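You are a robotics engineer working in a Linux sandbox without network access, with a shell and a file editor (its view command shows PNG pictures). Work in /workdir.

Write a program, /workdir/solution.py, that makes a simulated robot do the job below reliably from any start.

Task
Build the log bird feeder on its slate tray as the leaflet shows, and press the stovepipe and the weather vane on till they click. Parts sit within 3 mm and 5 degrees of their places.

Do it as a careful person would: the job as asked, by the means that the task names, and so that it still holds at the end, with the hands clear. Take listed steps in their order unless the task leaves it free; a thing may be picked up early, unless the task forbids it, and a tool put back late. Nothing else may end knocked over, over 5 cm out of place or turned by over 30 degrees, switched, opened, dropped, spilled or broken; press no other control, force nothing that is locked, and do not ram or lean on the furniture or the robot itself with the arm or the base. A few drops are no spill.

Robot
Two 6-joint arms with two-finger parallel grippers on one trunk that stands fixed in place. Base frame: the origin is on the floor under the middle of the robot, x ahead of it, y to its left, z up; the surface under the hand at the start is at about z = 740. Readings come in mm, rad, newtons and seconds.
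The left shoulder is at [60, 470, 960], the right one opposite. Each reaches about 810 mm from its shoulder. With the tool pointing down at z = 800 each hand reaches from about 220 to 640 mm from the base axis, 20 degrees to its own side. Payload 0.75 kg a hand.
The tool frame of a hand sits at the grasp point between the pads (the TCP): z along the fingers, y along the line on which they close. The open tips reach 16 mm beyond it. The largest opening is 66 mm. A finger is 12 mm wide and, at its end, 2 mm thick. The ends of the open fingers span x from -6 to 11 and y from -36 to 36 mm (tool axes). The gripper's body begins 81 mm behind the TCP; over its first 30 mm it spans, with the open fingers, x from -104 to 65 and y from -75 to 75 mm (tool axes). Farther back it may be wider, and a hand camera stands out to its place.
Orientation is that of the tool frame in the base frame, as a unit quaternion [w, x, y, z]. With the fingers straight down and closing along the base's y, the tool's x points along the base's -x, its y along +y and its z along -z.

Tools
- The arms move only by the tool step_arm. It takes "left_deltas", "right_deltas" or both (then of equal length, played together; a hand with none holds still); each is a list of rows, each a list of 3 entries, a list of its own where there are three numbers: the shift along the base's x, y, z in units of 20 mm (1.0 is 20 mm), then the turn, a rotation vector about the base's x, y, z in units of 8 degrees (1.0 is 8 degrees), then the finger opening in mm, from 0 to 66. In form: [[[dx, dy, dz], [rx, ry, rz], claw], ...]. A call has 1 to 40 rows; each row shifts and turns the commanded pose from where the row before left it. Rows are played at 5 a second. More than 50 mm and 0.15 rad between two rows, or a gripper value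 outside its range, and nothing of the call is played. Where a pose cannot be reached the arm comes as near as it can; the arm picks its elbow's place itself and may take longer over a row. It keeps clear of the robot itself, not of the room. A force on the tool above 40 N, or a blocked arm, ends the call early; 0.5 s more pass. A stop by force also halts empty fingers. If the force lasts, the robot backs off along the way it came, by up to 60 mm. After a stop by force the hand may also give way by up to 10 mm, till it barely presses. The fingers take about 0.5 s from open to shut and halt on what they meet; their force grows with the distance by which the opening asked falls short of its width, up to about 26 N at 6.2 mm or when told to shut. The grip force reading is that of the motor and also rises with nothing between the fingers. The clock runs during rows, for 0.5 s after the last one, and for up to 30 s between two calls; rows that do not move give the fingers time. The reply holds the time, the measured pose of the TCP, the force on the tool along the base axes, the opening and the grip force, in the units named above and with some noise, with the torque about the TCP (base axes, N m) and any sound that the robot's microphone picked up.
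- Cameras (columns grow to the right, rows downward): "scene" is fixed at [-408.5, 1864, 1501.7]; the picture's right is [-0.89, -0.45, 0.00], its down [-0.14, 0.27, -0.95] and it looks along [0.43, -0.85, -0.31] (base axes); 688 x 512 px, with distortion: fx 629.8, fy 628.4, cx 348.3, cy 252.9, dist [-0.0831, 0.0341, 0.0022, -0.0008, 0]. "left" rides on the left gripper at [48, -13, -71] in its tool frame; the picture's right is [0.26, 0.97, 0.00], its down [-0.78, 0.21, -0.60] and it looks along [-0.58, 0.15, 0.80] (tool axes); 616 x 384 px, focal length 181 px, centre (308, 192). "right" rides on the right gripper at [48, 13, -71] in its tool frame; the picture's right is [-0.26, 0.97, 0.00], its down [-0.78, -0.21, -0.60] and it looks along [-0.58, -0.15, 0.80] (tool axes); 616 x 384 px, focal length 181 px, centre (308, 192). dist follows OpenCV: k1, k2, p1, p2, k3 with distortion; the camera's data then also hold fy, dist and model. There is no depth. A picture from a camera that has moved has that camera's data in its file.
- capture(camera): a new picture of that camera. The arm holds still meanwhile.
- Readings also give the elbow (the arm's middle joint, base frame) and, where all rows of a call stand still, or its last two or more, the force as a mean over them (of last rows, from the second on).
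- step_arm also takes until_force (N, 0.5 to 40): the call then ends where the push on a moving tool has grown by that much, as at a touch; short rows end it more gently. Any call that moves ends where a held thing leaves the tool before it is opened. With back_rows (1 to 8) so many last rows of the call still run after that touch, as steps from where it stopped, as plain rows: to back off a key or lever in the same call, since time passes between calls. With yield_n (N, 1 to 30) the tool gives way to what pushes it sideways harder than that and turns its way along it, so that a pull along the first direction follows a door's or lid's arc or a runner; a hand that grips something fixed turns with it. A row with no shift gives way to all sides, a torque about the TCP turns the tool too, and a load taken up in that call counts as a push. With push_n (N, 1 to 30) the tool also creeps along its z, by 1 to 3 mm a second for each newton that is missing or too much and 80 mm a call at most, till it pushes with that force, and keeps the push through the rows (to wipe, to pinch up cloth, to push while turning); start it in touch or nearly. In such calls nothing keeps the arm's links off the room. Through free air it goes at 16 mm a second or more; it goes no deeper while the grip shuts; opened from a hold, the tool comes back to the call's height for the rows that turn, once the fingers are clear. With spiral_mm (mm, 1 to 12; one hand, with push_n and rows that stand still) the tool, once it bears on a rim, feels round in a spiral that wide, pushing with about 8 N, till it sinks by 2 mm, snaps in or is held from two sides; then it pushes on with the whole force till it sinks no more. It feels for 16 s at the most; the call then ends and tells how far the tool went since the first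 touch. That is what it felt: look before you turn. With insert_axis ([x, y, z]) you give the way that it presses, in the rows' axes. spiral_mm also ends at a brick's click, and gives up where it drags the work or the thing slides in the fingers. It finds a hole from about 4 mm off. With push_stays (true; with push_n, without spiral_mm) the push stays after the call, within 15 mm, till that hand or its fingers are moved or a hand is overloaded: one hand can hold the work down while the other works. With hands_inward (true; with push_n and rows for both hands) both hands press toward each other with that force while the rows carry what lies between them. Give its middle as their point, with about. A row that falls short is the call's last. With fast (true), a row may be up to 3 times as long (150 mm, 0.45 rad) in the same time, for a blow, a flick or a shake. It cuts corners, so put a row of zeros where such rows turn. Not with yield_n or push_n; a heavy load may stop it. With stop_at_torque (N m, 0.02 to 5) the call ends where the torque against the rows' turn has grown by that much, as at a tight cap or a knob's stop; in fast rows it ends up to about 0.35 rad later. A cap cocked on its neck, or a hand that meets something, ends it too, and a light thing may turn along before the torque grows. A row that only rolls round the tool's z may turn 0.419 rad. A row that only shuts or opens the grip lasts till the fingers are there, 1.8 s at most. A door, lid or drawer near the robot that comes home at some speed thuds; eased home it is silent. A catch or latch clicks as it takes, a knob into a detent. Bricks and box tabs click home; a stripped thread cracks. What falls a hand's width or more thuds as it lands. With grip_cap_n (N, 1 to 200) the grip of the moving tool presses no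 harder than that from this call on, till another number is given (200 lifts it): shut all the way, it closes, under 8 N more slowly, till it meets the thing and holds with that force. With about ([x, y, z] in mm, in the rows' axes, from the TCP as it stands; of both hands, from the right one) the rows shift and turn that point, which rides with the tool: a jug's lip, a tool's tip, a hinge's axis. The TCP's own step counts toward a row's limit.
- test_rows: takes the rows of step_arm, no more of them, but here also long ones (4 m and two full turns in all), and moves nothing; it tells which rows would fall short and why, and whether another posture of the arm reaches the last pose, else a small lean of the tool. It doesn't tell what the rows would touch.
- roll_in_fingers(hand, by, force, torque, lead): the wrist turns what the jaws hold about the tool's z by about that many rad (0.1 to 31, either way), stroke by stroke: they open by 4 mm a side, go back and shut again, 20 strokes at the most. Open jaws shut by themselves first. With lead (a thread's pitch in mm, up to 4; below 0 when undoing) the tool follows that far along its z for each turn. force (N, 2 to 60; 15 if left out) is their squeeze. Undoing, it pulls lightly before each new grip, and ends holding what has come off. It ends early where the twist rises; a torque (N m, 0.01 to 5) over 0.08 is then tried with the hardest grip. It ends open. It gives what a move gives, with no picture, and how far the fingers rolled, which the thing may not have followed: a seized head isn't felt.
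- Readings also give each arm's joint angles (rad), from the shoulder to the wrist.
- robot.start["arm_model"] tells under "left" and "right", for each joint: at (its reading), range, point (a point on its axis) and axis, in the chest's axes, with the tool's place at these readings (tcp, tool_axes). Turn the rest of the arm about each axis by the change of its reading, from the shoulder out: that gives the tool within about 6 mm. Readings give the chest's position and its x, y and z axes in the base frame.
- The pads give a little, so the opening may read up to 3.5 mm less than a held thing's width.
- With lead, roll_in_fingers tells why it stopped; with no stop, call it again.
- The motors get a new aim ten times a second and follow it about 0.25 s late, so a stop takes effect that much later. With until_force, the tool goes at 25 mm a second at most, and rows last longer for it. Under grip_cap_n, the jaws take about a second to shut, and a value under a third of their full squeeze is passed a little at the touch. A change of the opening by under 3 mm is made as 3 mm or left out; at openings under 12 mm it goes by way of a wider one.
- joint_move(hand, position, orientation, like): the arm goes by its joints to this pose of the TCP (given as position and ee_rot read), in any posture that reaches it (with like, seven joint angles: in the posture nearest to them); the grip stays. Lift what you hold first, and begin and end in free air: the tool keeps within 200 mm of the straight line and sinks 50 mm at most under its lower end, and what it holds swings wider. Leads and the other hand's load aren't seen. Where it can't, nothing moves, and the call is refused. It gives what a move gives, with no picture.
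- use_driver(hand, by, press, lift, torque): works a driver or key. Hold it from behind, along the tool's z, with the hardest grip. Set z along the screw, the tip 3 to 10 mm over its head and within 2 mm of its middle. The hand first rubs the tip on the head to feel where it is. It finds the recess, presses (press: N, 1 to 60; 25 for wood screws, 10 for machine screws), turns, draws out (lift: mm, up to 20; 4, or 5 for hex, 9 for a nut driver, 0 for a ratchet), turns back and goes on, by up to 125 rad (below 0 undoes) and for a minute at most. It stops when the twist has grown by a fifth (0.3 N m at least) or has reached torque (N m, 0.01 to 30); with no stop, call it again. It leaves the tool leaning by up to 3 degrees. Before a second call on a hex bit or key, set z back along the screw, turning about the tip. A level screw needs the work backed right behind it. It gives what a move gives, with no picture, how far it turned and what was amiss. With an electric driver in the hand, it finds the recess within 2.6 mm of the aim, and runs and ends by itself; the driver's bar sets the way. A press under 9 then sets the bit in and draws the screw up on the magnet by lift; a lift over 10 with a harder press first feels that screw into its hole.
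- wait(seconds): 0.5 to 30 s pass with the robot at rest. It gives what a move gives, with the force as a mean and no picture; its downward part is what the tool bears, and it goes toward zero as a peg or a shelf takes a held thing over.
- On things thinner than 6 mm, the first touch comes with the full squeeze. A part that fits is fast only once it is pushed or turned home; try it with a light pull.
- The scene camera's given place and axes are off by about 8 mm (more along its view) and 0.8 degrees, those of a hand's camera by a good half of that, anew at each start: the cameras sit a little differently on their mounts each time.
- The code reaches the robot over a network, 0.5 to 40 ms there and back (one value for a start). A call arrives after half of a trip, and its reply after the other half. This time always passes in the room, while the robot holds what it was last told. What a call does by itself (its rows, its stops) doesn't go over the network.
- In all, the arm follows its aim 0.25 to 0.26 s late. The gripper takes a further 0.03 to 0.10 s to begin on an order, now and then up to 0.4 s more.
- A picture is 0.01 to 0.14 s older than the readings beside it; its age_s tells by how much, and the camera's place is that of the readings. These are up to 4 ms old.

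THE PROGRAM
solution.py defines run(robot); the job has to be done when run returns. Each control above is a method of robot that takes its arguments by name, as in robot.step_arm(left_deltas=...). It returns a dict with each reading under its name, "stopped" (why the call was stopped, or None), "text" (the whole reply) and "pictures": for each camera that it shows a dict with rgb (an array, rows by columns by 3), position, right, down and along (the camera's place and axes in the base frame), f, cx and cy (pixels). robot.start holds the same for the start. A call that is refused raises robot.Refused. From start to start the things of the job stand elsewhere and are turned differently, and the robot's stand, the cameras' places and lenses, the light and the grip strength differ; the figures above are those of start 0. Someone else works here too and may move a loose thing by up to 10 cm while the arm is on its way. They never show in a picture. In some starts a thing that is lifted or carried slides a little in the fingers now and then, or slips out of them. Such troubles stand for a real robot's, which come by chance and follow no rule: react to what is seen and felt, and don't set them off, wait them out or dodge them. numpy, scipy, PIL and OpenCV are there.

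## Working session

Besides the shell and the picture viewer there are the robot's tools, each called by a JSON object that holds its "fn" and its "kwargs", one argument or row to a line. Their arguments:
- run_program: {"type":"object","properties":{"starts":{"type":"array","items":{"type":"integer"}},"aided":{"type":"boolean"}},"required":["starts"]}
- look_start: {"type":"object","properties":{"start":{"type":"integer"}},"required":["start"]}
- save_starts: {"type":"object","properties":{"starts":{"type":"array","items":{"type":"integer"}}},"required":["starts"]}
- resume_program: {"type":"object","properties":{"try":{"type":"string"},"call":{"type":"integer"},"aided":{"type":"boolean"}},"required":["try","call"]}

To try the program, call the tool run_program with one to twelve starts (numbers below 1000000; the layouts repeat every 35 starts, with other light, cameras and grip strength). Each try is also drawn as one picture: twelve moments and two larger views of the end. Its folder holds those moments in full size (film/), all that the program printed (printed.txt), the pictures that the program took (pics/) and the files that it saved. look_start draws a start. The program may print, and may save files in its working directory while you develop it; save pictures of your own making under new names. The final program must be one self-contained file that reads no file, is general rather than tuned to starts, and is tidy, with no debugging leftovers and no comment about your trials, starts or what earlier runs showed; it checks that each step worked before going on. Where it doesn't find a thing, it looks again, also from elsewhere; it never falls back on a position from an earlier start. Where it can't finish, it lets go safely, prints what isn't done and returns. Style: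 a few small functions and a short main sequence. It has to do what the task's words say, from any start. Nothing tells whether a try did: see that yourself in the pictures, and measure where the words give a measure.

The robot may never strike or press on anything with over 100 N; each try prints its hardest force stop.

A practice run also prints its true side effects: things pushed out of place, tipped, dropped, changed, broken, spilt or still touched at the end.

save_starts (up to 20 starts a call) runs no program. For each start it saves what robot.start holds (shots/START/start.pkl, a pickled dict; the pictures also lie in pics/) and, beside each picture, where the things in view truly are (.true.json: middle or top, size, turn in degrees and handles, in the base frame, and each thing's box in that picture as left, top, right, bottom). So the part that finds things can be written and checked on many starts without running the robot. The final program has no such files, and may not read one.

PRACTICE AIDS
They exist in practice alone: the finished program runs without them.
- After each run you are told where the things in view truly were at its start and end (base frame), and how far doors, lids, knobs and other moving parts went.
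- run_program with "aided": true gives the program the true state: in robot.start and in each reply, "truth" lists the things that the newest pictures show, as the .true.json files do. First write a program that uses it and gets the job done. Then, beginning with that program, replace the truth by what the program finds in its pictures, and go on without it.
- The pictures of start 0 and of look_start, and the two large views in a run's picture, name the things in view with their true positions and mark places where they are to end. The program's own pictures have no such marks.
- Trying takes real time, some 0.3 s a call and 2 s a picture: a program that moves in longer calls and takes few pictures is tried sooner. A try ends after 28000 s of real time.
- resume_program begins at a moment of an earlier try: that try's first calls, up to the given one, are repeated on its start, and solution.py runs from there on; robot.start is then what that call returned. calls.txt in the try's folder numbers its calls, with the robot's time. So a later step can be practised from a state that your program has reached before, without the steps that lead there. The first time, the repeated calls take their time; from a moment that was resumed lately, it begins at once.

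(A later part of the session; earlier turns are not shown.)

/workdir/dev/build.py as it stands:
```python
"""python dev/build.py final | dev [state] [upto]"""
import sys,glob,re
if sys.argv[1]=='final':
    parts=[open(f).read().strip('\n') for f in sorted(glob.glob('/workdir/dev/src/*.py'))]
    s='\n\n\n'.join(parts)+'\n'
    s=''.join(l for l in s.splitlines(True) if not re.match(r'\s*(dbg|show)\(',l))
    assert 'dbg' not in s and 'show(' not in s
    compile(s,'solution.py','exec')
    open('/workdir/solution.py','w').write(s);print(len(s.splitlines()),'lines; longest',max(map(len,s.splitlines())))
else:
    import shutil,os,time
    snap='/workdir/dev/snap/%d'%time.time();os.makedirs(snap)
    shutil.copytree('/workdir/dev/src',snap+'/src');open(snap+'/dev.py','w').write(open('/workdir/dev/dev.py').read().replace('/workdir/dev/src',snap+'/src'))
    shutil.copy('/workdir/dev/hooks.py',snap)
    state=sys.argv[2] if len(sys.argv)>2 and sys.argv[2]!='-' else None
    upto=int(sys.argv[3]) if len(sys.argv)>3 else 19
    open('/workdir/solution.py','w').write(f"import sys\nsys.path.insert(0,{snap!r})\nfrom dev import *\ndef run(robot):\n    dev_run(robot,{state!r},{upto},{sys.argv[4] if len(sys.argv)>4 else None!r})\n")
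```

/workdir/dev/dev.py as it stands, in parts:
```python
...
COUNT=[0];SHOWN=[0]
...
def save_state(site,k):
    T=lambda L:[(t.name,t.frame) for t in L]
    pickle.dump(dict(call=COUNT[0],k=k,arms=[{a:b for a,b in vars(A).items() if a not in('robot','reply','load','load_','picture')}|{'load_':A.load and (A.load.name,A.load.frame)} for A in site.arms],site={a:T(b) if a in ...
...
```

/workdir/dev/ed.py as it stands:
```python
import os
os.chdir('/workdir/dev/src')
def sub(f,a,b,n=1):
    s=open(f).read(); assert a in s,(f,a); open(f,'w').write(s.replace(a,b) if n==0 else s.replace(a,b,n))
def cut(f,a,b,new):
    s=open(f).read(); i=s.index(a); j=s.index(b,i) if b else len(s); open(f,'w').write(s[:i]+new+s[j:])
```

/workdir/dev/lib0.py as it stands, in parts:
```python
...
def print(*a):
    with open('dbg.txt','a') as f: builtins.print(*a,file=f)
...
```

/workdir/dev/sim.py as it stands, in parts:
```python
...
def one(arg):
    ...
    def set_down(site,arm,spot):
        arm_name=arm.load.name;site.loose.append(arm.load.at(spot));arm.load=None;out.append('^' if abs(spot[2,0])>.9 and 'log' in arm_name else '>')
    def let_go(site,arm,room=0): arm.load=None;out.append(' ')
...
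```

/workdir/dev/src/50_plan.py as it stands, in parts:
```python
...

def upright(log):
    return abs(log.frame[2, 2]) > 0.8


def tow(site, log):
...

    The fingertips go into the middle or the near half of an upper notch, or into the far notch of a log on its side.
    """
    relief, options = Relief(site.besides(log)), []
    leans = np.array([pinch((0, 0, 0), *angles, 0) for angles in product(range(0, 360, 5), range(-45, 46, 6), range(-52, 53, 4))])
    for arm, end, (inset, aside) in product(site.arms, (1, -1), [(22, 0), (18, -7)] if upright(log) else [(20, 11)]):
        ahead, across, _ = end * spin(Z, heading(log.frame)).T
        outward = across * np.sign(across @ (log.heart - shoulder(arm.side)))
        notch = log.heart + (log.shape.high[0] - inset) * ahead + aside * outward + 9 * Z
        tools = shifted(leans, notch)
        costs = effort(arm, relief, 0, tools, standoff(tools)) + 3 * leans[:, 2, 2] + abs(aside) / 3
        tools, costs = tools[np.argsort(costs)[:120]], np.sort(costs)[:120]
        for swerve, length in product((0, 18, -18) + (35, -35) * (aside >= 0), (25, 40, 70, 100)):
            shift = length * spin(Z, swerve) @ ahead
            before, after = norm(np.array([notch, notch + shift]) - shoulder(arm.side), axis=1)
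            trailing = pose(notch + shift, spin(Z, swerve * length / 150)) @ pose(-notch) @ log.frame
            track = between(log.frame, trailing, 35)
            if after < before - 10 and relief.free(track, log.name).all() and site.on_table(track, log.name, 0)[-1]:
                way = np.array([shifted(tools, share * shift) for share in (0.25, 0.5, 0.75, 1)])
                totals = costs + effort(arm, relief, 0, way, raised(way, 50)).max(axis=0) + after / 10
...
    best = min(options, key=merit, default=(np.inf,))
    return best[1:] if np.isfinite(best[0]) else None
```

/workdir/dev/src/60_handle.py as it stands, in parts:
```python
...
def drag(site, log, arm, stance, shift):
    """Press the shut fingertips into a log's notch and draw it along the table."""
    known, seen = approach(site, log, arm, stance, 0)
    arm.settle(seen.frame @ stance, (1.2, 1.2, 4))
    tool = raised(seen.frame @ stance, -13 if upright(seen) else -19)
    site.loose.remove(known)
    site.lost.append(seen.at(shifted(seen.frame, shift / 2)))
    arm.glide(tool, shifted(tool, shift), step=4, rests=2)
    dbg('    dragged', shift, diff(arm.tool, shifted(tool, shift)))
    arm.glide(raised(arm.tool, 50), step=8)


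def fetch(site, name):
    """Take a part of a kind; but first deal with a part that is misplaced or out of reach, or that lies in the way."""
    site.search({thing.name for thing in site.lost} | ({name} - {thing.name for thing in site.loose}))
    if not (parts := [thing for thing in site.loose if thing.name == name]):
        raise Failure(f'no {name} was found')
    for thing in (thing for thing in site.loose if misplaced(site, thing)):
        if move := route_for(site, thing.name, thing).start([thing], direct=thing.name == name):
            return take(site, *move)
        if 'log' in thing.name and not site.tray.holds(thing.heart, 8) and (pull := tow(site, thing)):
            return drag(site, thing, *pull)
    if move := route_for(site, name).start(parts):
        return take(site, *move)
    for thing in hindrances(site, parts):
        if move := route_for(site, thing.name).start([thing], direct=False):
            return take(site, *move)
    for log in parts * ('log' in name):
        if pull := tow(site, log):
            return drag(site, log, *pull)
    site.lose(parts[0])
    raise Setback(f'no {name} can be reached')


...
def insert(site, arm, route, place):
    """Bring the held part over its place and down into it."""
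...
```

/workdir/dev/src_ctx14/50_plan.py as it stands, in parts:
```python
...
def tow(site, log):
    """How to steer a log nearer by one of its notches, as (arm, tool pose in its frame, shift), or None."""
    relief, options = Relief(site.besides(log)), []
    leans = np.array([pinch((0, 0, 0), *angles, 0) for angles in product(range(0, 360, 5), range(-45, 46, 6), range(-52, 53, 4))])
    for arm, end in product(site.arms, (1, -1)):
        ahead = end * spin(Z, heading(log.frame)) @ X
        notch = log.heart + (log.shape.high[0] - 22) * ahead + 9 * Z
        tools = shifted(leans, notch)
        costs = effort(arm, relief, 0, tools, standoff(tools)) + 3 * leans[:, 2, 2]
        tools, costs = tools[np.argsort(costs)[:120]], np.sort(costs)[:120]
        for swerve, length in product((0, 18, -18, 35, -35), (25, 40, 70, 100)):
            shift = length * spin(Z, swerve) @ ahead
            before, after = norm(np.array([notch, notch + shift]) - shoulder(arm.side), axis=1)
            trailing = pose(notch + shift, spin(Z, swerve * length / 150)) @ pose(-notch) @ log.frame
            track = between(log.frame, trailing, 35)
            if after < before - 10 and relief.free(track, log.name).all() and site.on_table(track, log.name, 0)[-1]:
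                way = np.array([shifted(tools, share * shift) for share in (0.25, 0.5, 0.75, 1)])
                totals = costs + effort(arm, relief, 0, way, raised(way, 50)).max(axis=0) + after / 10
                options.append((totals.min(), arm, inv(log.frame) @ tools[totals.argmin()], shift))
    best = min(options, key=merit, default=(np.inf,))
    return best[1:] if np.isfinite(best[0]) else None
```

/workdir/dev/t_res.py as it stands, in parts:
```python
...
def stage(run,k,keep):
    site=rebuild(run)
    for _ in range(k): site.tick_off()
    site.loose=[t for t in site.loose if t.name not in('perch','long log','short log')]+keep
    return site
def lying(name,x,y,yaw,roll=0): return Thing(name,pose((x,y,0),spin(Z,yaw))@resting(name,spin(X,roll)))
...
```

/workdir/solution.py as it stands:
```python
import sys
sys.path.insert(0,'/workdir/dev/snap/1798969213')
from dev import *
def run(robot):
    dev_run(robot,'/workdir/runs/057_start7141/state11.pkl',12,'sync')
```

```bash
cd /workdir/dev; cat > e_.py <<'EOF'
from ed import *
sub('50_plan.py','''    for arm, end, (inset, aside) in product(site.arms, (1, -1), [(22, 0), (18, -7)] if upright(log) else [(20, 11)]):''','''    for arm, end in product(site.arms, (1, -1)):''')
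sub('50_plan.py','''(log.shape.high[0] - inset) * ahead + aside * outward + 9 * Z''','''(log.shape.high[0] - 22) * ahead + 11 * on_side(log) * outward + 9 * Z''')
sub('50_plan.py','''product((0, 18, -18) + (35, -35) * (aside >= 0), (25, 40, 70, 100)):''','''product((0, 18, -18, 35, -35), (25, 40, 70, 100)):''')
sub('50_plan.py',''' + 3 * leans[:, 2, 2] + abs(aside) / 3''',''' + 3 * leans[:, 2, 2]''')
sub('50_plan.py','''def upright(log):
    return abs(log.frame[2, 2]) > 0.8''','''def on_side(log):
    return abs(log.frame[2, 2]) < 0.8''')
sub('50_plan.py','''    The fingertips go into the middle or the near half of an upper notch, or into the far notch of a log on its side.''','''    The fingertips go into an upper notch, or into a far one where the log lies on its side.''')
sub('60_handle.py','''-13 if upright(seen) else -19''','''-19 if on_side(seen) else -14''')
sub('60_handle.py','''f'no {name} was found')''','''f'no {name} was found within reach')''')
EOF
python e_.py; diff -r src_ctx14 src; cat > /tmp/mk.py <<'EOF'
import sys;sys.path.insert(0,'/workdir/dev')
from t_res import *
os.chdir('/workdir/runs/057_start7137');COUNT[0]=424;save_state(stage('057_start7137',13,[lying('short log',626,59,93)]),13);os.rename('state13.pkl','state13u.pkl')
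COUNT[0]=431;save_state(stage('057_start7137',13,[lying('short log',626,59,93)]),13)
EOF
python /tmp/mk.py; cd /workdir; python dev/build.py dev /workdir/runs/057_start7137/state13u.pkl 14 sync_tow
```

```text
diff -r src_ctx14/50_plan.py src/50_plan.py
7c7,8
< HOVER, HANDOVER, EMPTY = 22, 4.0, 5
---
> ON_SIDE, ON_END = ([spin(axis, angle) for angle in both(90)] for axis in (X, Y))
> HOVER, HANDOVER, EMPTY, NOTCH = 22, 4.0, 5, 12
45c46,48
<             yield pinch((span, 0, height + abs(roll) / 10), yaw + skew, roll, pitch, beyond), cost
---
>             tool = pinch((span, 0, height + abs(roll) / 10), yaw + skew, roll, pitch, beyond)
>             yield tool, cost
>             yield from ((pose(rotation=side) @ tool, cost + 7) for side in ON_SIDE * ('log' in name))
98c101
<         self.rests = [resting(name, way) for way in RESTS[name] + [spin(Y, 90), spin(Y, -90)] * ('log' in name)]
---
>         self.rests = [resting(name, way) for way in RESTS[name] + (ON_END + ON_SIDE) * ('log' in name)]
220a224,227
> def on_side(log):
>     return abs(log.frame[2, 2]) < 0.8
> 
> 
222c229,232
<     """How to steer a log nearer by one of its notches, as (arm, tool pose in its frame, shift), or None."""
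---
>     """How to steer a log nearer by one of its notches, as (arm, tool pose over the notch in its frame, shift), or None.
> 
>     The fingertips go into an upper notch, or into a far one where the log lies on its side.
>     """
226,227c236,238
<         ahead = end * spin(Z, heading(log.frame)) @ X
<         notch = log.heart + (log.shape.high[0] - 22) * ahead + 9 * Z
---
>         ahead, across, _ = end * spin(Z, heading(log.frame)).T
>         outward = across * np.sign(across @ (log.heart - shoulder(arm.side)))
>         notch = log.heart + (log.shape.high[0] - 22) * ahead + 11 * on_side(log) * outward + 9 * Z
239c250
<                 options.append((totals.min(), arm, inv(log.frame) @ tools[totals.argmin()], shift))
---
>                 options.append((totals.min(), arm, inv(log.frame) @ raised(tools[totals.argmin()], 8), shift))
diff -r src_ctx14/60_handle.py src/60_handle.py
77c77,78
<     if not -4 < arm.gap - width < 8:
---
>     least = NOTCH if 'log' in part.name and abs(grasp[2, 1]) > 0.75 else width
>     if not least - 4 < arm.gap < width + 8:
91c92,93
<     tool = raised(seen.frame @ stance, -6)
---
>     arm.settle(seen.frame @ stance, (1.2, 1.2, 4))
>     tool = raised(seen.frame @ stance, -19 if on_side(seen) else -14)
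103c105
<         raise Failure(f'no {name} was found')
---
>         raise Failure(f'no {name} was found within reach')
```

{"fn": "resume_program", "kwargs": {
  "try": "057_start7137",
  "call": 424
}}

```text
start 7137: the program ran to its end; ended at 1040 s after 31 calls; force stops 0; side effects: none; picture: runs/063_start7137/film.png
truly, at the start (base frame, mm): birch perch middle [299.0, -36.0, 746.0], turned -100.0 degrees; birch perch middle [368.0, -67.0, 746.0], turned -75.0 degrees; long log middle [341.0, 427.0, 752.0], turned -83.0 degrees; long log middle [439.0, 388.0, 752.0], turned -93.0 degrees; short log middle [300.0, 167.0, 752.0], turned -104.0 degrees; short log middle [373.0, 175.0, 752.0], turned -109.0 degrees; long log middle [675.0, 362.0, 752.0], turned -114.0 degrees; long log middle [501.0, 385.0, 752.0], turned -90.0 degrees; short log middle [439.0, 207.0, 752.0], turned -94.0 degrees; short log middle [498.0, 214.0, 752.0], turned -101.0 degrees; long log middle [554.0, 350.0, 752.0], turned 88.0 degrees; long log middle [603.0, 370.0, 752.0], turned -96.0 degrees; short log middle [595.0, 200.0, 752.0], turned -102.0 degrees; short log middle [623.0, 56.0, 752.0], turned -88.0 degrees; red gable middle [509.0, -224.0, 789.0], turned -91.0 degrees; green gable middle [564.0, -234.0, 789.0], turned -101.0 degrees
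truly, at the end (base frame, mm): birch perch middle [504.0, -91.0, 776.0], turned -179.0 degrees; birch perch middle [503.0, 95.0, 776.0], turned 0.0 degrees; long log middle [538.0, 3.0, 766.0], turned 91.0 degrees; long log middle [468.0, 2.0, 766.0], turned 91.0 degrees; short log middle [505.0, -43.0, 778.0], turned -179.0 degrees; short log middle [503.0, 47.0, 801.0], turned 1.0 degrees; long log middle [468.0, 2.0, 813.0], turned -89.0 degrees; long log middle [538.0, 3.0, 789.0], turned -89.0 degrees; short log middle [504.0, -43.0, 801.0], turned 0.0 degrees; short log middle [503.0, 47.0, 778.0], turned 1.0 degrees; long log middle [468.0, 2.0, 789.0], turned -89.0 degrees; long log middle [538.0, 3.0, 813.0], turned -89.0 degrees; short log middle [505.0, -42.0, 825.0], turned 1.0 degrees; short log middle [503.0, 48.0, 825.0], turned 1.0 degrees; red gable middle [509.0, -224.0, 789.0], turned -91.0 degrees; green gable middle [564.0, -234.0, 789.0], turned -101.0 degrees
```

```bash
cd /workdir; grep -v "thread \|lower\|sight\|inspect\|rival\|hanging\|load" runs/063_start7137/dbg.txt | cut -c1-150 | head -24;  python dev/build.py dev /workdir/runs/057_start7137/state13.pkl 14 sync_tow
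```

```text
TOW [626.0 59.0 751.8] 93.00 1.00 ([35.0 -0.0 17.0] [-35.8 93.4 0.0])
    look 1.03 [1.4 2.5 0.5 -0.1 -0.2 0.1]
      settle [0.2 -0.2 1.1] 3.50
    dragged [-35.8 93.4 0.0] [1.8 -0.3 5.4 -0.1 -0.6 0.1]
STEP 13 short log call 430 t 19 cpu 2
   search short log 1 ((1.08 (589.00 155.00)) (0.40 (563.00 -3.00)))
  start short log [588.9 154.8 752.0] left cost 1.1 grasp 0.2 direct
    look 1.12 [0.3 -0.7 0.1 -0.1 0.1 0.0]
      settle [2.3 -1.5 0.8] 3.80
      settle [1.1 -1.0 0.8] 3.60
    gap 22.30 [-0.7 0.9 0.5 -0.2 -0.3 0.1]
    threaded [1.5 -0.2 -4.5 0.3 0.3 -0.1]
END call 454 t 109 cpu 10
```

{"fn": "resume_program", "kwargs": {
  "try": "057_start7137",
  "call": 431
}}

```text
start 7137: the program ran to its end; ended at 1084 s after 47 calls; force stops 0; side effects: none; picture: runs/064_start7137/film.png
truly, at the start (base frame, mm): birch perch middle [299.0, -36.0, 746.0], turned -100.0 degrees; birch perch middle [368.0, -67.0, 746.0], turned -75.0 degrees; long log middle [341.0, 427.0, 752.0], turned -83.0 degrees; long log middle [439.0, 388.0, 752.0], turned -93.0 degrees; short log middle [300.0, 167.0, 752.0], turned -104.0 degrees; short log middle [373.0, 175.0, 752.0], turned -109.0 degrees; long log middle [675.0, 362.0, 752.0], turned -114.0 degrees; long log middle [501.0, 385.0, 752.0], turned -90.0 degrees; short log middle [439.0, 207.0, 752.0], turned -94.0 degrees; short log middle [498.0, 214.0, 752.0], turned -101.0 degrees; long log middle [554.0, 350.0, 752.0], turned 88.0 degrees; long log middle [603.0, 370.0, 752.0], turned -96.0 degrees; short log middle [595.0, 200.0, 752.0], turned -102.0 degrees; short log middle [623.0, 56.0, 752.0], turned -88.0 degrees; red gable middle [509.0, -224.0, 789.0], turned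 -91.0 degrees; green gable middle [564.0, -234.0, 789.0], turned -101.0 degrees
truly, at the end (base frame, mm): birch perch middle [504.0, -91.0, 776.0], turned -179.0 degrees; birch perch middle [503.0, 95.0, 776.0], turned 0.0 degrees; long log middle [538.0, 3.0, 766.0], turned 91.0 degrees; long log middle [468.0, 2.0, 766.0], turned 91.0 degrees; short log middle [505.0, -43.0, 778.0], turned -179.0 degrees; short log middle [503.0, 47.0, 801.0], turned 1.0 degrees; long log middle [468.0, 2.0, 813.0], turned -89.0 degrees; long log middle [538.0, 3.0, 789.0], turned -89.0 degrees; short log middle [504.0, -43.0, 801.0], turned 0.0 degrees; short log middle [503.0, 47.0, 778.0], turned 1.0 degrees; long log middle [468.0, 2.0, 789.0], turned -89.0 degrees; long log middle [538.0, 3.0, 813.0], turned -89.0 degrees; short log middle [505.0, -42.0, 825.0], turned 1.0 degrees; short log middle [503.0, 48.0, 825.0], turned 1.0 degrees; red gable middle [509.0, -224.0, 789.0], turned -91.0 degrees; green gable middle [564.0, -234.0, 789.0], turned -101.0 degrees
```

```bash
cd /workdir; grep -v "thread \|lower\|sight\|inspect\|rival\|hanging\|load" runs/064_start7137/dbg.txt | cut -c1-150 | head -24
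```

```text
TOW [626.0 59.0 751.8] 93.00 1.00 ([35.0 -0.0 17.0] [-35.8 93.4 0.0])
    look 0.79 [-6.4 -0.4 0.5 90.0 0.4 0.6]
SETBACK the short log has moved
TOW [626.7 52.6 751.9] 93.64 -0.00 ([35.1 17.0 11.0] [-36.9 93.0 0.0])
    look 0.83 [0.9 -0.1 0.0 -0.0 -0.0 0.0]
      settle [1.7 -0.9 2.7] 3.80
      settle [1.4 -0.4 2.0] 4.40
      settle [0.6 0.2 -1.2] 4.00
    dragged [-36.9 93.0 0.0] [1.6 -2.6 9.0 -0.7 -0.9 0.2]
STEP 13 short log call 444 t 32 cpu 3
   search short log 1 ((0.86 (593.00 137.00)) (0.57 (564.00 -20.00)))
  start short log [592.6 137.1 751.7] left cost 15.2 grasp 4.7 staged
    look 0.88 [1.8 -0.5 1.2 0.0 0.1 0.1]
      settle [3.0 -0.1 1.9] 5.10
      settle [1.2 -0.8 1.4] 4.10
    gap 22.30 [1.6 -0.8 0.3 0.2 0.2 0.0]
  stage [506.8 374.7 797.0] 33.41
      settle [-0.4 1.2 -1.4] 7.20
  start short log [507.3 373.5 797.0] left cost 0.9 grasp 0.4 direct
    look 0.71 [-0.7 0.8 2.9 1.6 -0.1 0.5]
      settle [1.4 0.7 1.3] 4.10
    gap 22.30 [1.4 -0.6 0.4 -0.1 0.1 -0.3]
    threaded [1.0 -0.3 -4.6 0.4 0.5 -0.1]
END call 477 t 146 cpu 15
```

```bash
cd /workdir/dev; export OMP_NUM_THREADS=1 OPENBLAS_NUM_THREADS=1; sed -i "s/out.append('^' if abs(spot\[2,0\])>.9 and 'log' in arm_name else '>')/out.append('>' if 'log' not in arm_name or spot[2,2]>.9 else '^' if abs(spot[2,0])>.9 else '_')/" sim.py; time timeout 570 python sim.py 0 | cut -c1-120; cd /workdir; python dev/build.py final; cp solution.py dev/final_d.py; rm -f dbg.txt dev/dbg.txt
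```

```text
 0  27s p g>p[10.4/2.7]>p l l s s l l s s l l s s g r R I(96) v>v(59)  | 
 1  31s p p l l s s l l s s l l[10.4/4.1] s s[14.2/8.4]>s g r R I(96) v[18.8/5.3]>v>v(104)  | 
 2  18s p p l l s s l l s s l l s s g r R I(90) v[14.4/3.1]>v>v(104)  | 
 3  27s s[8.7/1.3]>p p[8.2/3.1]>p l>l l s s l l s s l l s s[12.1/4.4]>s g r R I(96) v>v(92)  | 
 4  26s p p>p l l s s l l s s l l[16.9/4.8]^l s>s s g r R I(97) v[11.9/1.1]>v>v(82)  | 
 5  15s p p[9.3/4.0] l l s s l l s s l l s s g r R I(81) v>v(104)  | 
 6  14s p p l l s s l l s s l l s s g r R>R I(97) v>v(104)  | 
 7  24s p p>p l l s s l l s s l l s>s s[9.5/4.1]>s g r R I(96) v[9.4/1.9]>v(104)  | 
 8  17s p p l l s s l l s s l l[8.4/4.0] s s g r R I(96) v[15.9/4.3]>v>v(59)  | 
 9  37s p p l>l l s s l>l l s s l>l l s>s s[14.2/6.4]>s g r R I(96) v>v(92)  | 
10  23s p p[10.2/2.1]>p l l s s l l s s l l[13.8/6.4]>l s s g r R I(96) v>v(103)  | 
11  18s p p[17.1/8.0]>p l l s s l l s s l l s s[9.0/4.0] g r R I(97) v[13.9/2.3]>v>v(104)  | 
12  14s p p l l s s l l s s l l s s g r R I[11.7/5.3]>I(96) v>v(104)  | 
13  14s p p l l s s l l s s l l s s g[8.2/1.2]>g r R I(90) v>v(82)  | 
14  32s p p l>l l s s l>l l s s l>l l s>s s[16.2/9.1]>s g r R I(96) v[13.7/3.1]>v>v(92)  | 
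15  46s p p l>l>l l>l s s l>l l>l s s l>l l>l s>s s[11.9/4.9]>s g r R I(96) v[13.8/3.3]>v>v(92)  | 
16  24s p p[10.1/4.1]>p l l s s l l s>s s l l s>s s g r R I(97) v[16.1/5.3]>v>v(82)  | 
17  22s p p l l s s l l s s l l s s[9.7/2.1]>s g r R I(97) v[14.4/3.1]>v>v(103)  | 
18  14s p p l l s s l l s s l l s s[8.9/2.7] g r R I(90) v>v(104)  | 
19  23s p p l l s s l l s s l l s[10.9/6.4]>s s[12.5/6.8]>s g r R I(97) v>v(100)  | 
20  33s D40 D25 p p l l s s l l s s l l s[8.9/2.2]>s s[11.8/6.1]>s g r R I[20.0/10.9](102) v>v(103)  | 
21  22s p p>p l l s s l l s s l l s s g>g r R[9.3/3.4] I(96) v[15.4/1.1]>v>v(70)  | 
22  22s p p>p l l s s l l s s l l s>s s g r R I(96) v[14.8/3.3]>v>v(82)  | 
23  16s s[13.0/6.3]>p p l l s s l l s s l l s s g r R I[12.2/5.1]>I(96) v>v(104)  | 
24  12s p p[11.3/3.4] l l s s l l s s l l s s g r R I(96) v[13.4/2.3]>v>v(104)  | 
25  11s p p l l s s l l s s l l s s g r R I(97) v>v(104)  | 
26  28s p p[10.0/3.2]>p l>l l s s l l s>s s l l s>s s[14.0/6.5]>s g r R I[11.0/4.3]>I(96) v>v(82)  | 
27  17s p p l l s s l l s s l l s s g r R I(96) v[14.0/1.9]>v>v(104)  | 
28  14s p p[11.5/3.4] l l s s l l s s l l[9.1/2.7] s s g r R>R I(96) v[8.7/1.9]>v(104)  | 
29  30s p p l l s s l l s>s s l l s>s s>s g r R>R I(97) v>v(104)  | 
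30  13s p p l l s s l l s s l l s s g r R I(97) v[8.2/1.9]>v(100)  | 
31  15s p p l l s s l l s s l l s s g r R I(96) v>v(104)  | 
32  23s p p l l s s l l s s l l s>s s[12.3/4.3]>s g r R I(97) v[9.2/1.9]>v(59)  | 
33  23s p p l l s s l l s s l l s[11.9/6.1]>s s[11.6/5.9]>s g r R I(96) v[22.8/8.3]>v>v(104)  | 
34  16s p p l l s s l l s s l[9.1/2.7] l[11.6/6.5]>l s s g r R I(96) v>v(92)  | 
1921 lines; longest 130
real	6m27.082s
user	11m26.424s
sys	0m54.336s
```

{"fn": "run_program", "kwargs": {
  "starts": [7144,7145,7146,7147,7148,7149,7150,7151]
}}

```text
start 7144: the program ran to its end; ended at 1601 s after 753 calls; force stops 0; side effects: none; picture: runs/065_start7144/film.png
truly, at the start (base frame, mm): birch perch middle [333.0, -139.0, 746.0], turned -70.0 degrees; birch perch middle [296.0, -256.0, 746.0], turned -179.0 degrees; long log middle [244.0, 298.0, 752.0], turned -89.0 degrees; long log middle [309.0, 321.0, 752.0], turned -99.0 degrees; short log middle [243.0, 123.0, 752.0], turned -78.0 degrees; short log middle [561.0, 424.0, 752.0], turned -150.0 degrees; long log middle [390.0, 332.0, 752.0], turned -82.0 degrees; long log middle [454.0, 318.0, 752.0], turned -92.0 degrees; short log middle [329.0, 45.0, 752.0], turned 79.0 degrees; short log middle [383.0, 184.0, 752.0], turned -96.0 degrees; long log middle [543.0, 284.0, 752.0], turned -85.0 degrees; long log middle [618.0, 123.0, 752.0], turned -63.0 degrees; short log middle [458.0, 154.0, 752.0], turned -111.0 degrees; short log middle [729.0, 235.0, 752.0], turned -16.0 degrees; red gable middle [421.0, -277.0, 789.0], turned -119.0 degrees; green gable middle [587.0, -143.0, 789.0], turned -93.0 degrees
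truly, at the end (base frame, mm): birch perch middle [455.0, -146.0, 776.0], turned -180.0 degrees; birch perch middle [454.0, 40.0, 776.0], turned -180.0 degrees; long log middle [491.0, -53.0, 813.0], turned 90.0 degrees; long log middle [419.0, -54.0, 766.0], turned 90.0 degrees; short log middle [455.0, -99.0, 801.0], turned -180.0 degrees; short log middle [456.0, -9.0, 778.0], turned -179.0 degrees; long log middle [490.0, -53.0, 766.0], turned -90.0 degrees; long log middle [491.0, -53.0, 789.0], turned -90.0 degrees; short log middle [455.0, -97.0, 778.0], turned 0.0 degrees; short log middle [456.0, -8.0, 801.0], turned 0.0 degrees; long log middle [420.0, -54.0, 813.0], turned -89.0 degrees; long log middle [421.0, -53.0, 789.0], turned -89.0 degrees; short log middle [455.0, -98.0, 825.0], turned -179.0 degrees; short log middle [455.0, -9.0, 825.0], turned 0.0 degrees; red gable middle [420.0, -54.0, 875.0], turned 91.0 degrees; shingled roof middle [455.0, -54.0, 882.0], turned -89.0 degrees
The roof sits 0.6 mm and 1.0 degrees off.
The pipe sits 0.4 mm and 0.5 degrees off.
The vane sits 0.3 mm and 1.5 degrees off.

start 7145: the program ran to its end; ended at 1373 s after 649 calls; force stops 0; side effects: none; picture: runs/065_start7145/film.png
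truly, at the start (base frame, mm): birch perch middle [227.0, 23.0, 746.0], turned 93.0 degrees; birch perch middle [380.0, -132.0, 746.0], turned 42.0 degrees; long log middle [244.0, 424.0, 752.0], turned -93.0 degrees; long log middle [313.0, 420.0, 752.0], turned -94.0 degrees; short log middle [307.0, 80.0, 752.0], turned 144.0 degrees; short log middle [304.0, 270.0, 752.0], turned 138.0 degrees; long log middle [377.0, 412.0, 752.0], turned -87.0 degrees; long log middle [457.0, 422.0, 752.0], turned -92.0 degrees; short log middle [391.0, 259.0, 752.0], turned -84.0 degrees; short log middle [444.0, 250.0, 752.0], turned -90.0 degrees; long log middle [522.0, 449.0, 752.0], turned -84.0 degrees; long log middle [656.0, 397.0, 752.0], turned 112.0 degrees; short log middle [508.0, 290.0, 752.0], turned -87.0 degrees; short log middle [558.0, 231.0, 752.0], turned -84.0 degrees; red gable middle [517.0, -164.0, 789.0], turned -75.0 degrees; green gable middle [589.0, -49.0, 789.0], turned -81.0 degrees
truly, at the end (base frame, mm): birch perch middle [460.0, 142.0, 776.0], turned -1.0 degrees; birch perch middle [456.0, -44.0, 776.0], turned 179.0 degrees; long log middle [423.0, 48.0, 789.0], turned 89.0 degrees; short log middle [459.0, 93.0, 778.0], turned -1.0 degrees; short log middle [460.0, 93.0, 825.0], turned -1.0 degrees; long log middle [494.0, 47.0, 789.0], turned 89.0 degrees; long log middle [493.0, 49.0, 766.0], turned -91.0 degrees; short log middle [460.0, 93.0, 801.0], turned -1.0 degrees; short log middle [458.0, 3.0, 825.0], turned -1.0 degrees; long log middle [423.0, 50.0, 766.0], turned -91.0 degrees; long log middle [494.0, 47.0, 813.0], turned 89.0 degrees; short log middle [458.0, 3.0, 778.0], turned -1.0 degrees; short log middle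 [458.0, 3.0, 801.0], turned -1.0 degrees; green gable middle [493.0, 47.0, 875.0], turned -91.0 degrees; shingled roof middle [460.0, 48.0, 882.0], turned -91.0 degrees; stovepipe middle [493.0, 47.0, 936.0], turned -65.0 degrees
The roof sits 1.4 mm and 1.1 degrees off.
The pipe sits 0.6 mm and 0.2 degrees off.
The vane sits 0.5 mm and 1.2 degrees off.

start 7146: the program ran to its end; ended at 1293 s after 603 calls; force stops 0; side effects: none; picture: runs/065_start7146/film.png
truly, at the start (base frame, mm): birch perch middle [302.0, -62.0, 746.0], turned 12.0 degrees; birch perch middle [229.0, 266.0, 746.0], turned -92.0 degrees; long log middle [237.0, 441.0, 752.0], turned -84.0 degrees; long log middle [305.0, 437.0, 752.0], turned -110.0 degrees; short log middle [279.0, 80.0, 752.0], turned 161.0 degrees; short log middle [296.0, 292.0, 752.0], turned -64.0 degrees; long log middle [378.0, 432.0, 752.0], turned -85.0 degrees; long log middle [448.0, 443.0, 752.0], turned -87.0 degrees; short log middle [382.0, 279.0, 752.0], turned -88.0 degrees; short log middle [432.0, 276.0, 752.0], turned -98.0 degrees; long log middle [602.0, 323.0, 752.0], turned -90.0 degrees; long log middle [558.0, 526.0, 752.0], turned 147.0 degrees; short log middle [581.0, 151.0, 752.0], turned 106.0 degrees; short log middle [541.0, 342.0, 752.0], turned 70.0 degrees; red gable middle [476.0, -164.0, 789.0], turned -89.0 degrees; green gable middle [582.0, -50.0, 789.0], turned -88.0 degrees
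truly, at the end (base frame, mm): birch perch middle [456.0, -42.0, 776.0], turned -179.0 degrees; birch perch middle [455.0, 144.0, 776.0], turned -180.0 degrees; long log middle [421.0, 50.0, 813.0], turned 91.0 degrees; long log middle [491.0, 51.0, 813.0], turned -89.0 degrees; short log middle [456.0, 95.0, 778.0], turned -179.0 degrees; short log middle [457.0, 5.0, 801.0], turned -180.0 degrees; long log middle [491.0, 51.0, 789.0], turned 90.0 degrees; long log middle [491.0, 51.0, 766.0], turned -89.0 degrees; short log middle [456.0, 95.0, 801.0], turned -180.0 degrees; short log middle [456.0, 5.0, 825.0], turned 0.0 degrees; long log middle [421.0, 50.0, 789.0], turned -90.0 degrees; long log middle [421.0, 50.0, 766.0], turned 91.0 degrees; short log middle [456.0, 95.0, 825.0], turned -179.0 degrees; short log middle [456.0, 5.0, 778.0], turned -180.0 degrees; red gable middle [421.0, 51.0, 875.0], turned -89.0 degrees; shingled roof middle [456.0, 51.0, 882.0], turned -90.0 degrees
The roof sits 0.5 mm and 1.0 degrees off.
The pipe sits 0.7 mm and 0.2 degrees off.
The vane sits 0.4 mm and 1.2 degrees off.

start 7147: the program ran to its end; ended at 1466 s after 700 calls; force stops 0; side effects: none; picture: runs/065_start7147/film.png
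truly, at the start (base frame, mm): birch perch middle [474.0, -223.0, 746.0], turned -90.0 degrees; birch perch middle [392.0, -21.0, 746.0], turned -91.0 degrees; long log middle [317.0, 362.0, 752.0], turned -75.0 degrees; long log middle [418.0, 386.0, 752.0], turned -84.0 degrees; short log middle [311.0, 184.0, 752.0], turned -79.0 degrees; short log middle [379.0, 175.0, 752.0], turned -103.0 degrees; long log middle [492.0, 483.0, 752.0], turned 96.0 degrees; long log middle [524.0, 204.0, 752.0], turned 110.0 degrees; short log middle [458.0, 219.0, 752.0], turned -93.0 degrees; short log middle [719.0, 352.0, 752.0], turned 94.0 degrees; long log middle [651.0, 334.0, 752.0], turned 93.0 degrees; long log middle [547.0, 425.0, 752.0], turned 93.0 degrees; short log middle [316.0, -6.0, 752.0], turned -77.0 degrees; short log middle [631.0, 190.0, 752.0], turned -93.0 degrees; red gable middle [519.0, -221.0, 789.0], turned -92.0 degrees; green gable middle [565.0, -200.0, 789.0], turned -93.0 degrees
truly, at the end (base frame, mm): birch perch middle [507.0, 92.0, 776.0], turned 0.0 degrees; birch perch middle [506.0, -94.0, 776.0], turned 0.0 degrees; long log middle [542.0, -1.0, 813.0], turned -91.0 degrees; long log middle [542.0, -2.0, 766.0], turned -90.0 degrees; short log middle [507.0, -45.0, 801.0], turned 180.0 degrees; short log middle [508.0, 44.0, 778.0], turned 0.0 degrees; long log middle [542.0, -1.0, 789.0], turned 89.0 degrees; long log middle [472.0, -1.0, 789.0], turned 89.0 degrees; long log middle [472.0, -1.0, 813.0], turned 89.0 degrees; long log middle [472.0, -1.0, 766.0], turned 90.0 degrees; short log middle [507.0, -45.0, 778.0], turned 180.0 degrees; short log middle [507.0, -45.0, 825.0], turned 180.0 degrees; red gable middle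 [472.0, 0.0, 875.0], turned -90.0 degrees; shingled roof middle [508.0, -1.0, 882.0], turned -91.0 degrees; stovepipe middle [542.0, -1.0, 936.0], turned -117.0 degrees; fish weather vane middle [472.0, -1.0, 938.0], turned -91.0 degrees
The roof sits 1.0 mm and 0.6 degrees off.
The pipe sits 0.9 mm and 0.3 degrees off.
The vane sits 0.5 mm and 1.1 degrees off.

start 7148: the program ran to its end; ended at 1228 s after 581 calls; force stops 0; side effects: none; picture: runs/065_start7148/film.png
truly, at the start (base frame, mm): birch perch middle [282.0, -121.0, 746.0], turned -113.0 degrees; birch perch middle [306.0, 150.0, 746.0], turned 7.0 degrees; long log middle [260.0, 449.0, 752.0], turned -89.0 degrees; long log middle [334.0, 469.0, 752.0], turned -89.0 degrees; short log middle [239.0, 285.0, 752.0], turned -86.0 degrees; short log middle [291.0, 273.0, 752.0], turned -100.0 degrees; long log middle [384.0, 415.0, 752.0], turned -89.0 degrees; long log middle [438.0, 448.0, 752.0], turned 96.0 degrees; short log middle [408.0, 253.0, 752.0], turned -74.0 degrees; short log middle [471.0, 232.0, 752.0], turned 89.0 degrees; long log middle [519.0, 428.0, 752.0], turned -93.0 degrees; long log middle [694.0, 412.0, 752.0], turned 83.0 degrees; short log middle [591.0, 102.0, 752.0], turned 80.0 degrees; short log middle [579.0, 210.0, 752.0], turned 178.0 degrees; red gable middle [446.0, -207.0, 789.0], turned -88.0 degrees; green gable middle [509.0, -154.0, 789.0], turned -88.0 degrees
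truly, at the end (base frame, mm): birch perch middle [455.0, -42.0, 776.0], turned 0.0 degrees; birch perch middle [454.0, 144.0, 776.0], turned 0.0 degrees; long log middle [490.0, 51.0, 813.0], turned 89.0 degrees; long log middle [420.0, 52.0, 789.0], turned 89.0 degrees; short log middle [454.0, 5.0, 825.0], turned 0.0 degrees; short log middle [455.0, 6.0, 801.0], turned 180.0 degrees; long log middle [490.0, 51.0, 789.0], turned 90.0 degrees; long log middle [490.0, 52.0, 766.0], turned 90.0 degrees; short log middle [455.0, 97.0, 778.0], turned -180.0 degrees; short log middle [455.0, 96.0, 801.0], turned 0.0 degrees; long log middle [419.0, 52.0, 766.0], turned -90.0 degrees; long log middle [419.0, 51.0, 813.0], turned -90.0 degrees; short log middle [454.0, 96.0, 825.0], turned 180.0 degrees; short log middle [454.0, 7.0, 778.0], turned 180.0 degrees; red gable middle [419.0, 50.0, 875.0], turned -90.0 degrees; green gable middle [490.0, 50.0, 875.0], turned -90.0 degrees
The roof sits 0.5 mm and 0.7 degrees off.
The pipe sits 0.6 mm and 0.1 degrees off.
The vane sits 0.6 mm and 0.7 degrees off.

start 7149: the program ran to its end; ended at 1670 s after 741 calls; force stops 0; side effects: none; picture: runs/065_start7149/film.png
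truly, at the start (base frame, mm): birch perch middle [274.0, -122.0, 746.0], turned -100.0 degrees; birch perch middle [317.0, -159.0, 746.0], turned -88.0 degrees; long log middle [257.0, 261.0, 752.0], turned 73.0 degrees; long log middle [327.0, 308.0, 752.0], turned -86.0 degrees; short log middle [253.0, 114.0, 752.0], turned -98.0 degrees; short log middle [392.0, 133.0, 752.0], turned -89.0 degrees; long log middle [385.0, 282.0, 752.0], turned -79.0 degrees; long log middle [448.0, 248.0, 752.0], turned -87.0 degrees; short log middle [300.0, 1.0, 752.0], turned -21.0 degrees; short log middle [433.0, 106.0, 752.0], turned -89.0 degrees; long log middle [559.0, 192.0, 752.0], turned -173.0 degrees; long log middle [640.0, 370.0, 752.0], turned -125.0 degrees; short log middle [543.0, 80.0, 752.0], turned -64.0 degrees; short log middle [614.0, -73.0, 752.0], turned -91.0 degrees; red gable middle [507.0, -317.0, 789.0], turned -102.0 degrees; green gable middle [605.0, -301.0, 789.0], turned -88.0 degrees
truly, at the end (base frame, mm): birch perch middle [455.0, -7.0, 776.0], turned 0.0 degrees; birch perch middle [455.0, -193.0, 776.0], turned 180.0 degrees; long log middle [490.0, -99.0, 789.0], turned -89.0 degrees; long log middle [491.0, -99.0, 813.0], turned 90.0 degrees; short log middle [456.0, -54.0, 778.0], turned -180.0 degrees; short log middle [456.0, -145.0, 801.0], turned -179.0 degrees; long log middle [420.0, -100.0, 766.0], turned -90.0 degrees; long log middle [491.0, -101.0, 766.0], turned 90.0 degrees; short log middle [456.0, -146.0, 778.0], turned -180.0 degrees; short log middle [455.0, -56.0, 801.0], turned 0.0 degrees; long log middle [420.0, -101.0, 813.0], turned 90.0 degrees; long log middle [420.0, -100.0, 789.0], turned 90.0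 degrees; short log middle [456.0, -145.0, 825.0], turned -180.0 degrees; short log middle [455.0, -55.0, 825.0], turned 180.0 degrees; red gable middle [420.0, -101.0, 875.0], turned -90.0 degrees; green gable middle [490.0, -101.0, 875.0], turned 90.0 degrees
The roof sits 0.9 mm and 1.2 degrees off.
The pipe sits 0.8 mm and 0.9 degrees off.
The vane sits 0.2 mm and 0.7 degrees off.

start 7150: the program ran to its end; ended at 1193 s after 558 calls; force stops 0; side effects: none; picture: runs/065_start7150/film.png
truly, at the start (base frame, mm): birch perch middle [311.0, -148.0, 746.0], turned 1.0 degrees; birch perch middle [586.0, -78.0, 746.0], turned 94.0 degrees; long log middle [252.0, 333.0, 752.0], turned -74.0 degrees; long log middle [322.0, 392.0, 752.0], turned -83.0 degrees; short log middle [286.0, -46.0, 752.0], turned 79.0 degrees; short log middle [341.0, 160.0, 752.0], turned 91.0 degrees; long log middle [502.0, 372.0, 752.0], turned -94.0 degrees; long log middle [389.0, 359.0, 752.0], turned -95.0 degrees; short log middle [294.0, 192.0, 752.0], turned -91.0 degrees; short log middle [397.0, 202.0, 752.0], turned -77.0 degrees; long log middle [559.0, 379.0, 752.0], turned 89.0 degrees; long log middle [763.0, 288.0, 752.0], turned 57.0 degrees; short log middle [464.0, 196.0, 752.0], turned -89.0 degrees; short log middle [587.0, 179.0, 752.0], turned -36.0 degrees; red gable middle [530.0, -227.0, 789.0], turned -85.0 degrees; green gable middle [630.0, -141.0, 789.0], turned -92.0 degrees
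truly, at the end (base frame, mm): birch perch middle [455.0, -94.0, 776.0], turned 0.0 degrees; birch perch middle [455.0, 93.0, 776.0], turned -180.0 degrees; long log middle [490.0, -1.0, 813.0], turned 90.0 degrees; long log middle [421.0, -1.0, 789.0], turned 90.0 degrees; short log middle [455.0, -45.0, 778.0], turned -180.0 degrees; short log middle [456.0, 44.0, 801.0], turned 0.0 degrees; long log middle [420.0, -1.0, 766.0], turned -90.0 degrees; long log middle [491.0, -1.0, 766.0], turned -90.0 degrees; short log middle [454.0, 44.0, 778.0], turned -180.0 degrees; short log middle [455.0, -45.0, 825.0], turned 0.0 degrees; long log middle [490.0, -1.0, 789.0], turned 90.0 degrees; long log middle [421.0, -1.0, 813.0], turned 90.0 degrees; short log middle [455.0, -46.0, 801.0], turned 0.0 degrees; short log middle [456.0, 44.0, 825.0], turned 0.0 degrees; red gable middle [420.0, 0.0, 875.0], turned 90.0 degrees; green gable middle [489.0, -1.0, 875.0], turned -90.0 degrees
The roof sits 1.0 mm and 1.0 degrees off.
The pipe sits 0.7 mm and 0.8 degrees off.
The vane sits 0.5 mm and 0.1 degrees off.

start 7151: the program ran to its end; ended at 1193 s after 530 calls; force stops 0; side effects: none; picture: runs/065_start7151/film.png
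truly, at the start (base frame, mm): birch perch middle [352.0, -39.0, 746.0], turned -23.0 degrees; birch perch middle [651.0, -74.0, 746.0], turned 97.0 degrees; long log middle [428.0, 533.0, 752.0], turned 106.0 degrees; long log middle [380.0, 372.0, 752.0], turned -88.0 degrees; short log middle [315.0, 315.0, 752.0], turned -74.0 degrees; short log middle [356.0, 175.0, 752.0], turned 14.0 degrees; long log middle [437.0, 378.0, 752.0], turned -81.0 degrees; long log middle [497.0, 370.0, 752.0], turned -98.0 degrees; short log middle [316.0, 71.0, 752.0], turned 101.0 degrees; short log middle [425.0, 250.0, 752.0], turned -13.0 degrees; long log middle [554.0, 404.0, 752.0], turned -87.0 degrees; long log middle [615.0, 375.0, 752.0], turned -93.0 degrees; short log middle [703.0, 374.0, 752.0], turned -89.0 degrees; short log middle [551.0, 205.0, 752.0], turned -81.0 degrees; red gable middle [509.0, -254.0, 789.0], turned -96.0 degrees; green gable middle [559.0, -223.0, 789.0], turned -87.0 degrees
truly, at the end (base frame, mm): birch perch middle [505.0, -93.0, 776.0], turned 0.0 degrees; birch perch middle [689.0, -66.0, 746.0], turned 91.0 degrees; long log middle [428.0, 533.0, 752.0], turned 106.0 degrees; long log middle [380.0, 372.0, 752.0], turned -88.0 degrees; short log middle [315.0, 315.0, 752.0], turned -74.0 degrees; short log middle [356.0, 175.0, 752.0], turned 14.0 degrees; long log middle [437.0, 378.0, 752.0], turned -81.0 degrees; long log middle [497.0, 370.0, 752.0], turned -98.0 degrees; short log middle [316.0, 71.0, 752.0], turned 101.0 degrees; short log middle [425.0, 250.0, 752.0], turned -13.0 degrees; long log middle [554.0, 404.0, 752.0], turned -87.0 degrees; long log middle [615.0, 375.0, 752.0], turned -93.0 degrees;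 short log middle [703.0, 374.0, 752.0], turned -89.0 degrees; short log middle [551.0, 205.0, 752.0], turned -81.0 degrees; red gable middle [509.0, -254.0, 789.0], turned -96.0 degrees; green gable middle [304.0, -92.0, 789.0], turned -91.0 degrees
Stopped, because no perch was found within reach. Not done: perch, long log, long log, short log, short log, long log, long log, short log, short log, long log, long log, short log, short log, green gable, red gable, roof, pipe, vane.
```

```bash
cd /workdir; python - <<EOF
import json,glob,os,numpy as np
fs=sorted(glob.glob('/workdir/runs/065_start7151/pics/*_[lr]*.json'),key=lambda f:int(os.path.basename(f).split('_')[0]))
out=[]
for i,f in enumerate(fs):
    j=json.load(open(f));p=np.array(j['position'])
    out.append('C%d:%s(%d,%d,%d)'%(i-1,os.path.basename(f)[:-5].replace('_left','L').replace('_right','R'),*p))
print(len(out));print(' '.join(out[28:70]))
EOF
awk '$4=="capture"{n++} {if($1>60 && $1<135) printf "%s:%s%s ", $1,$2,($4=="capture"?"C"n:($4=="joint_move"?"J":""))}' runs/065_start7151/calls.txt; cd dev; python mkstate.py 065_start7151
```

```text
221
C27:081R(514,-201,998) C28:084R(494,-308,1013) C29:087R(392,-75,890) C30:092R(388,-74,870) C31:095R(549,-126,883) C32:102R(380,-83,906) C33:108R(459,-237,919) C34:110R(485,-151,974) C35:112R(597,-191,858) C36:119R(601,-107,881) C37:135R(593,-189,857) C38:139R(409,-25,917) C39:141R(363,51,915) C40:144R(538,-147,956) C41:146R(563,-214,1033) C42:148R(569,-157,917) C43:156R(570,-162,901) C44:158R(323,-36,902) C45:164R(606,-192,847) C46:169R(613,-205,849) C47:184R(601,-118,883) C48:189R(409,-25,917) C49:191R(362,53,913) C50:193R(532,-152,951) C51:195R(571,-211,1034) C52:197R(238,-388,1011) C53:200R(267,-177,1009) C54:202R(429,-365,1006) C55:204R(568,-395,1004) C56:206R(516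,-199,998) C57:208R(495,-307,1012) C58:211L(237,386,1005) C59:214L(264,175,1004) C60:216L(428,369,1002) C61:218L(569,400,1000) C62:220L(515,205,992) C63:222L(495,311,1006) C64:224L(253,22,1008) C65:226L(536,134,948) C66:229L(285,434,1039) C67:231L(335,192,1039) C68:233L(418,438,1046)
61:146.3 62:146.3C27 63:149.5 64:149.6C28 65:179.4 66:179.5C29 67:182.6 68:183.5 69:185.1 70:187.0 71:187.0C30 72:190.6 73:190.7C31 74:193.4 75:194.3 76:196.7 77:199.3 78:206.2 79:206.3C32 80:208.6 81:211.1 82:213.2 83:218.2 84:218.2C33 85:221.5 86:221.5C34 87:226.5 88:226.6C35 89:229.2 90:231.1 91:241.1 92:244.2 93:244.3C36 94:247.1 95:248.0 96:249.0 97:249.9 98:251.3 99:252.2 100:253.2 101:254.3 102:255.8 103:258.2 104:260.0 105:270.0 106:272.9 107:273.0C37 108:276.1 109:277.8 110:281.6 111:281.6C38 112:285.1 113:285.1C39 114:289.0 115:289.1C40 116:293.6 117:293.7C41 118:304.0 119:304.1C42 120:307.0 121:308.0 122:308.9 123:309.9 124:311.4 125:313.4 126:313.4C43 127:318.9 128:319.0C44 129:322.0 130:324.4 131:326.9 132:337.0 133:337.1C45 134:340.2 [510.74   0.26 754.  ] -0.2032589640967173 [array([-1.14,  0.67, -0.71,  3.55, -1.58, -0.81]), array([ 0.24,  0.45, -0.69, -0.56, -1.49, -0.6 ])]
leaflet [728. -17. 780.] -8
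roof [ 389. -259.  796.] 172
red gable [ 513. -253.  753.] 85
green gable [ 564. -222.  752.] 93
long log [503. 370. 751.] 82
long log [621. 375. 751.] 87
long log [388. 371. 752.] 92
long log [444. 379. 752.] 99
long log [435. 534. 751.] 105
long log [561. 405. 751.] 93
short log [323.  71. 752.] 101
short log [558. 205. 752.] 99
short log [432. 250. 752.] 167
short log [709. 375. 752.] 91
short log [364. 175. 750.] 14
short log [322. 315. 753.] 106
perch [359. -40. 745.] 157
perch [657. -73. 746.] 97
pipe [ 683. -234.  751.] -109
vane [ 574. -371.  747.] -131
```

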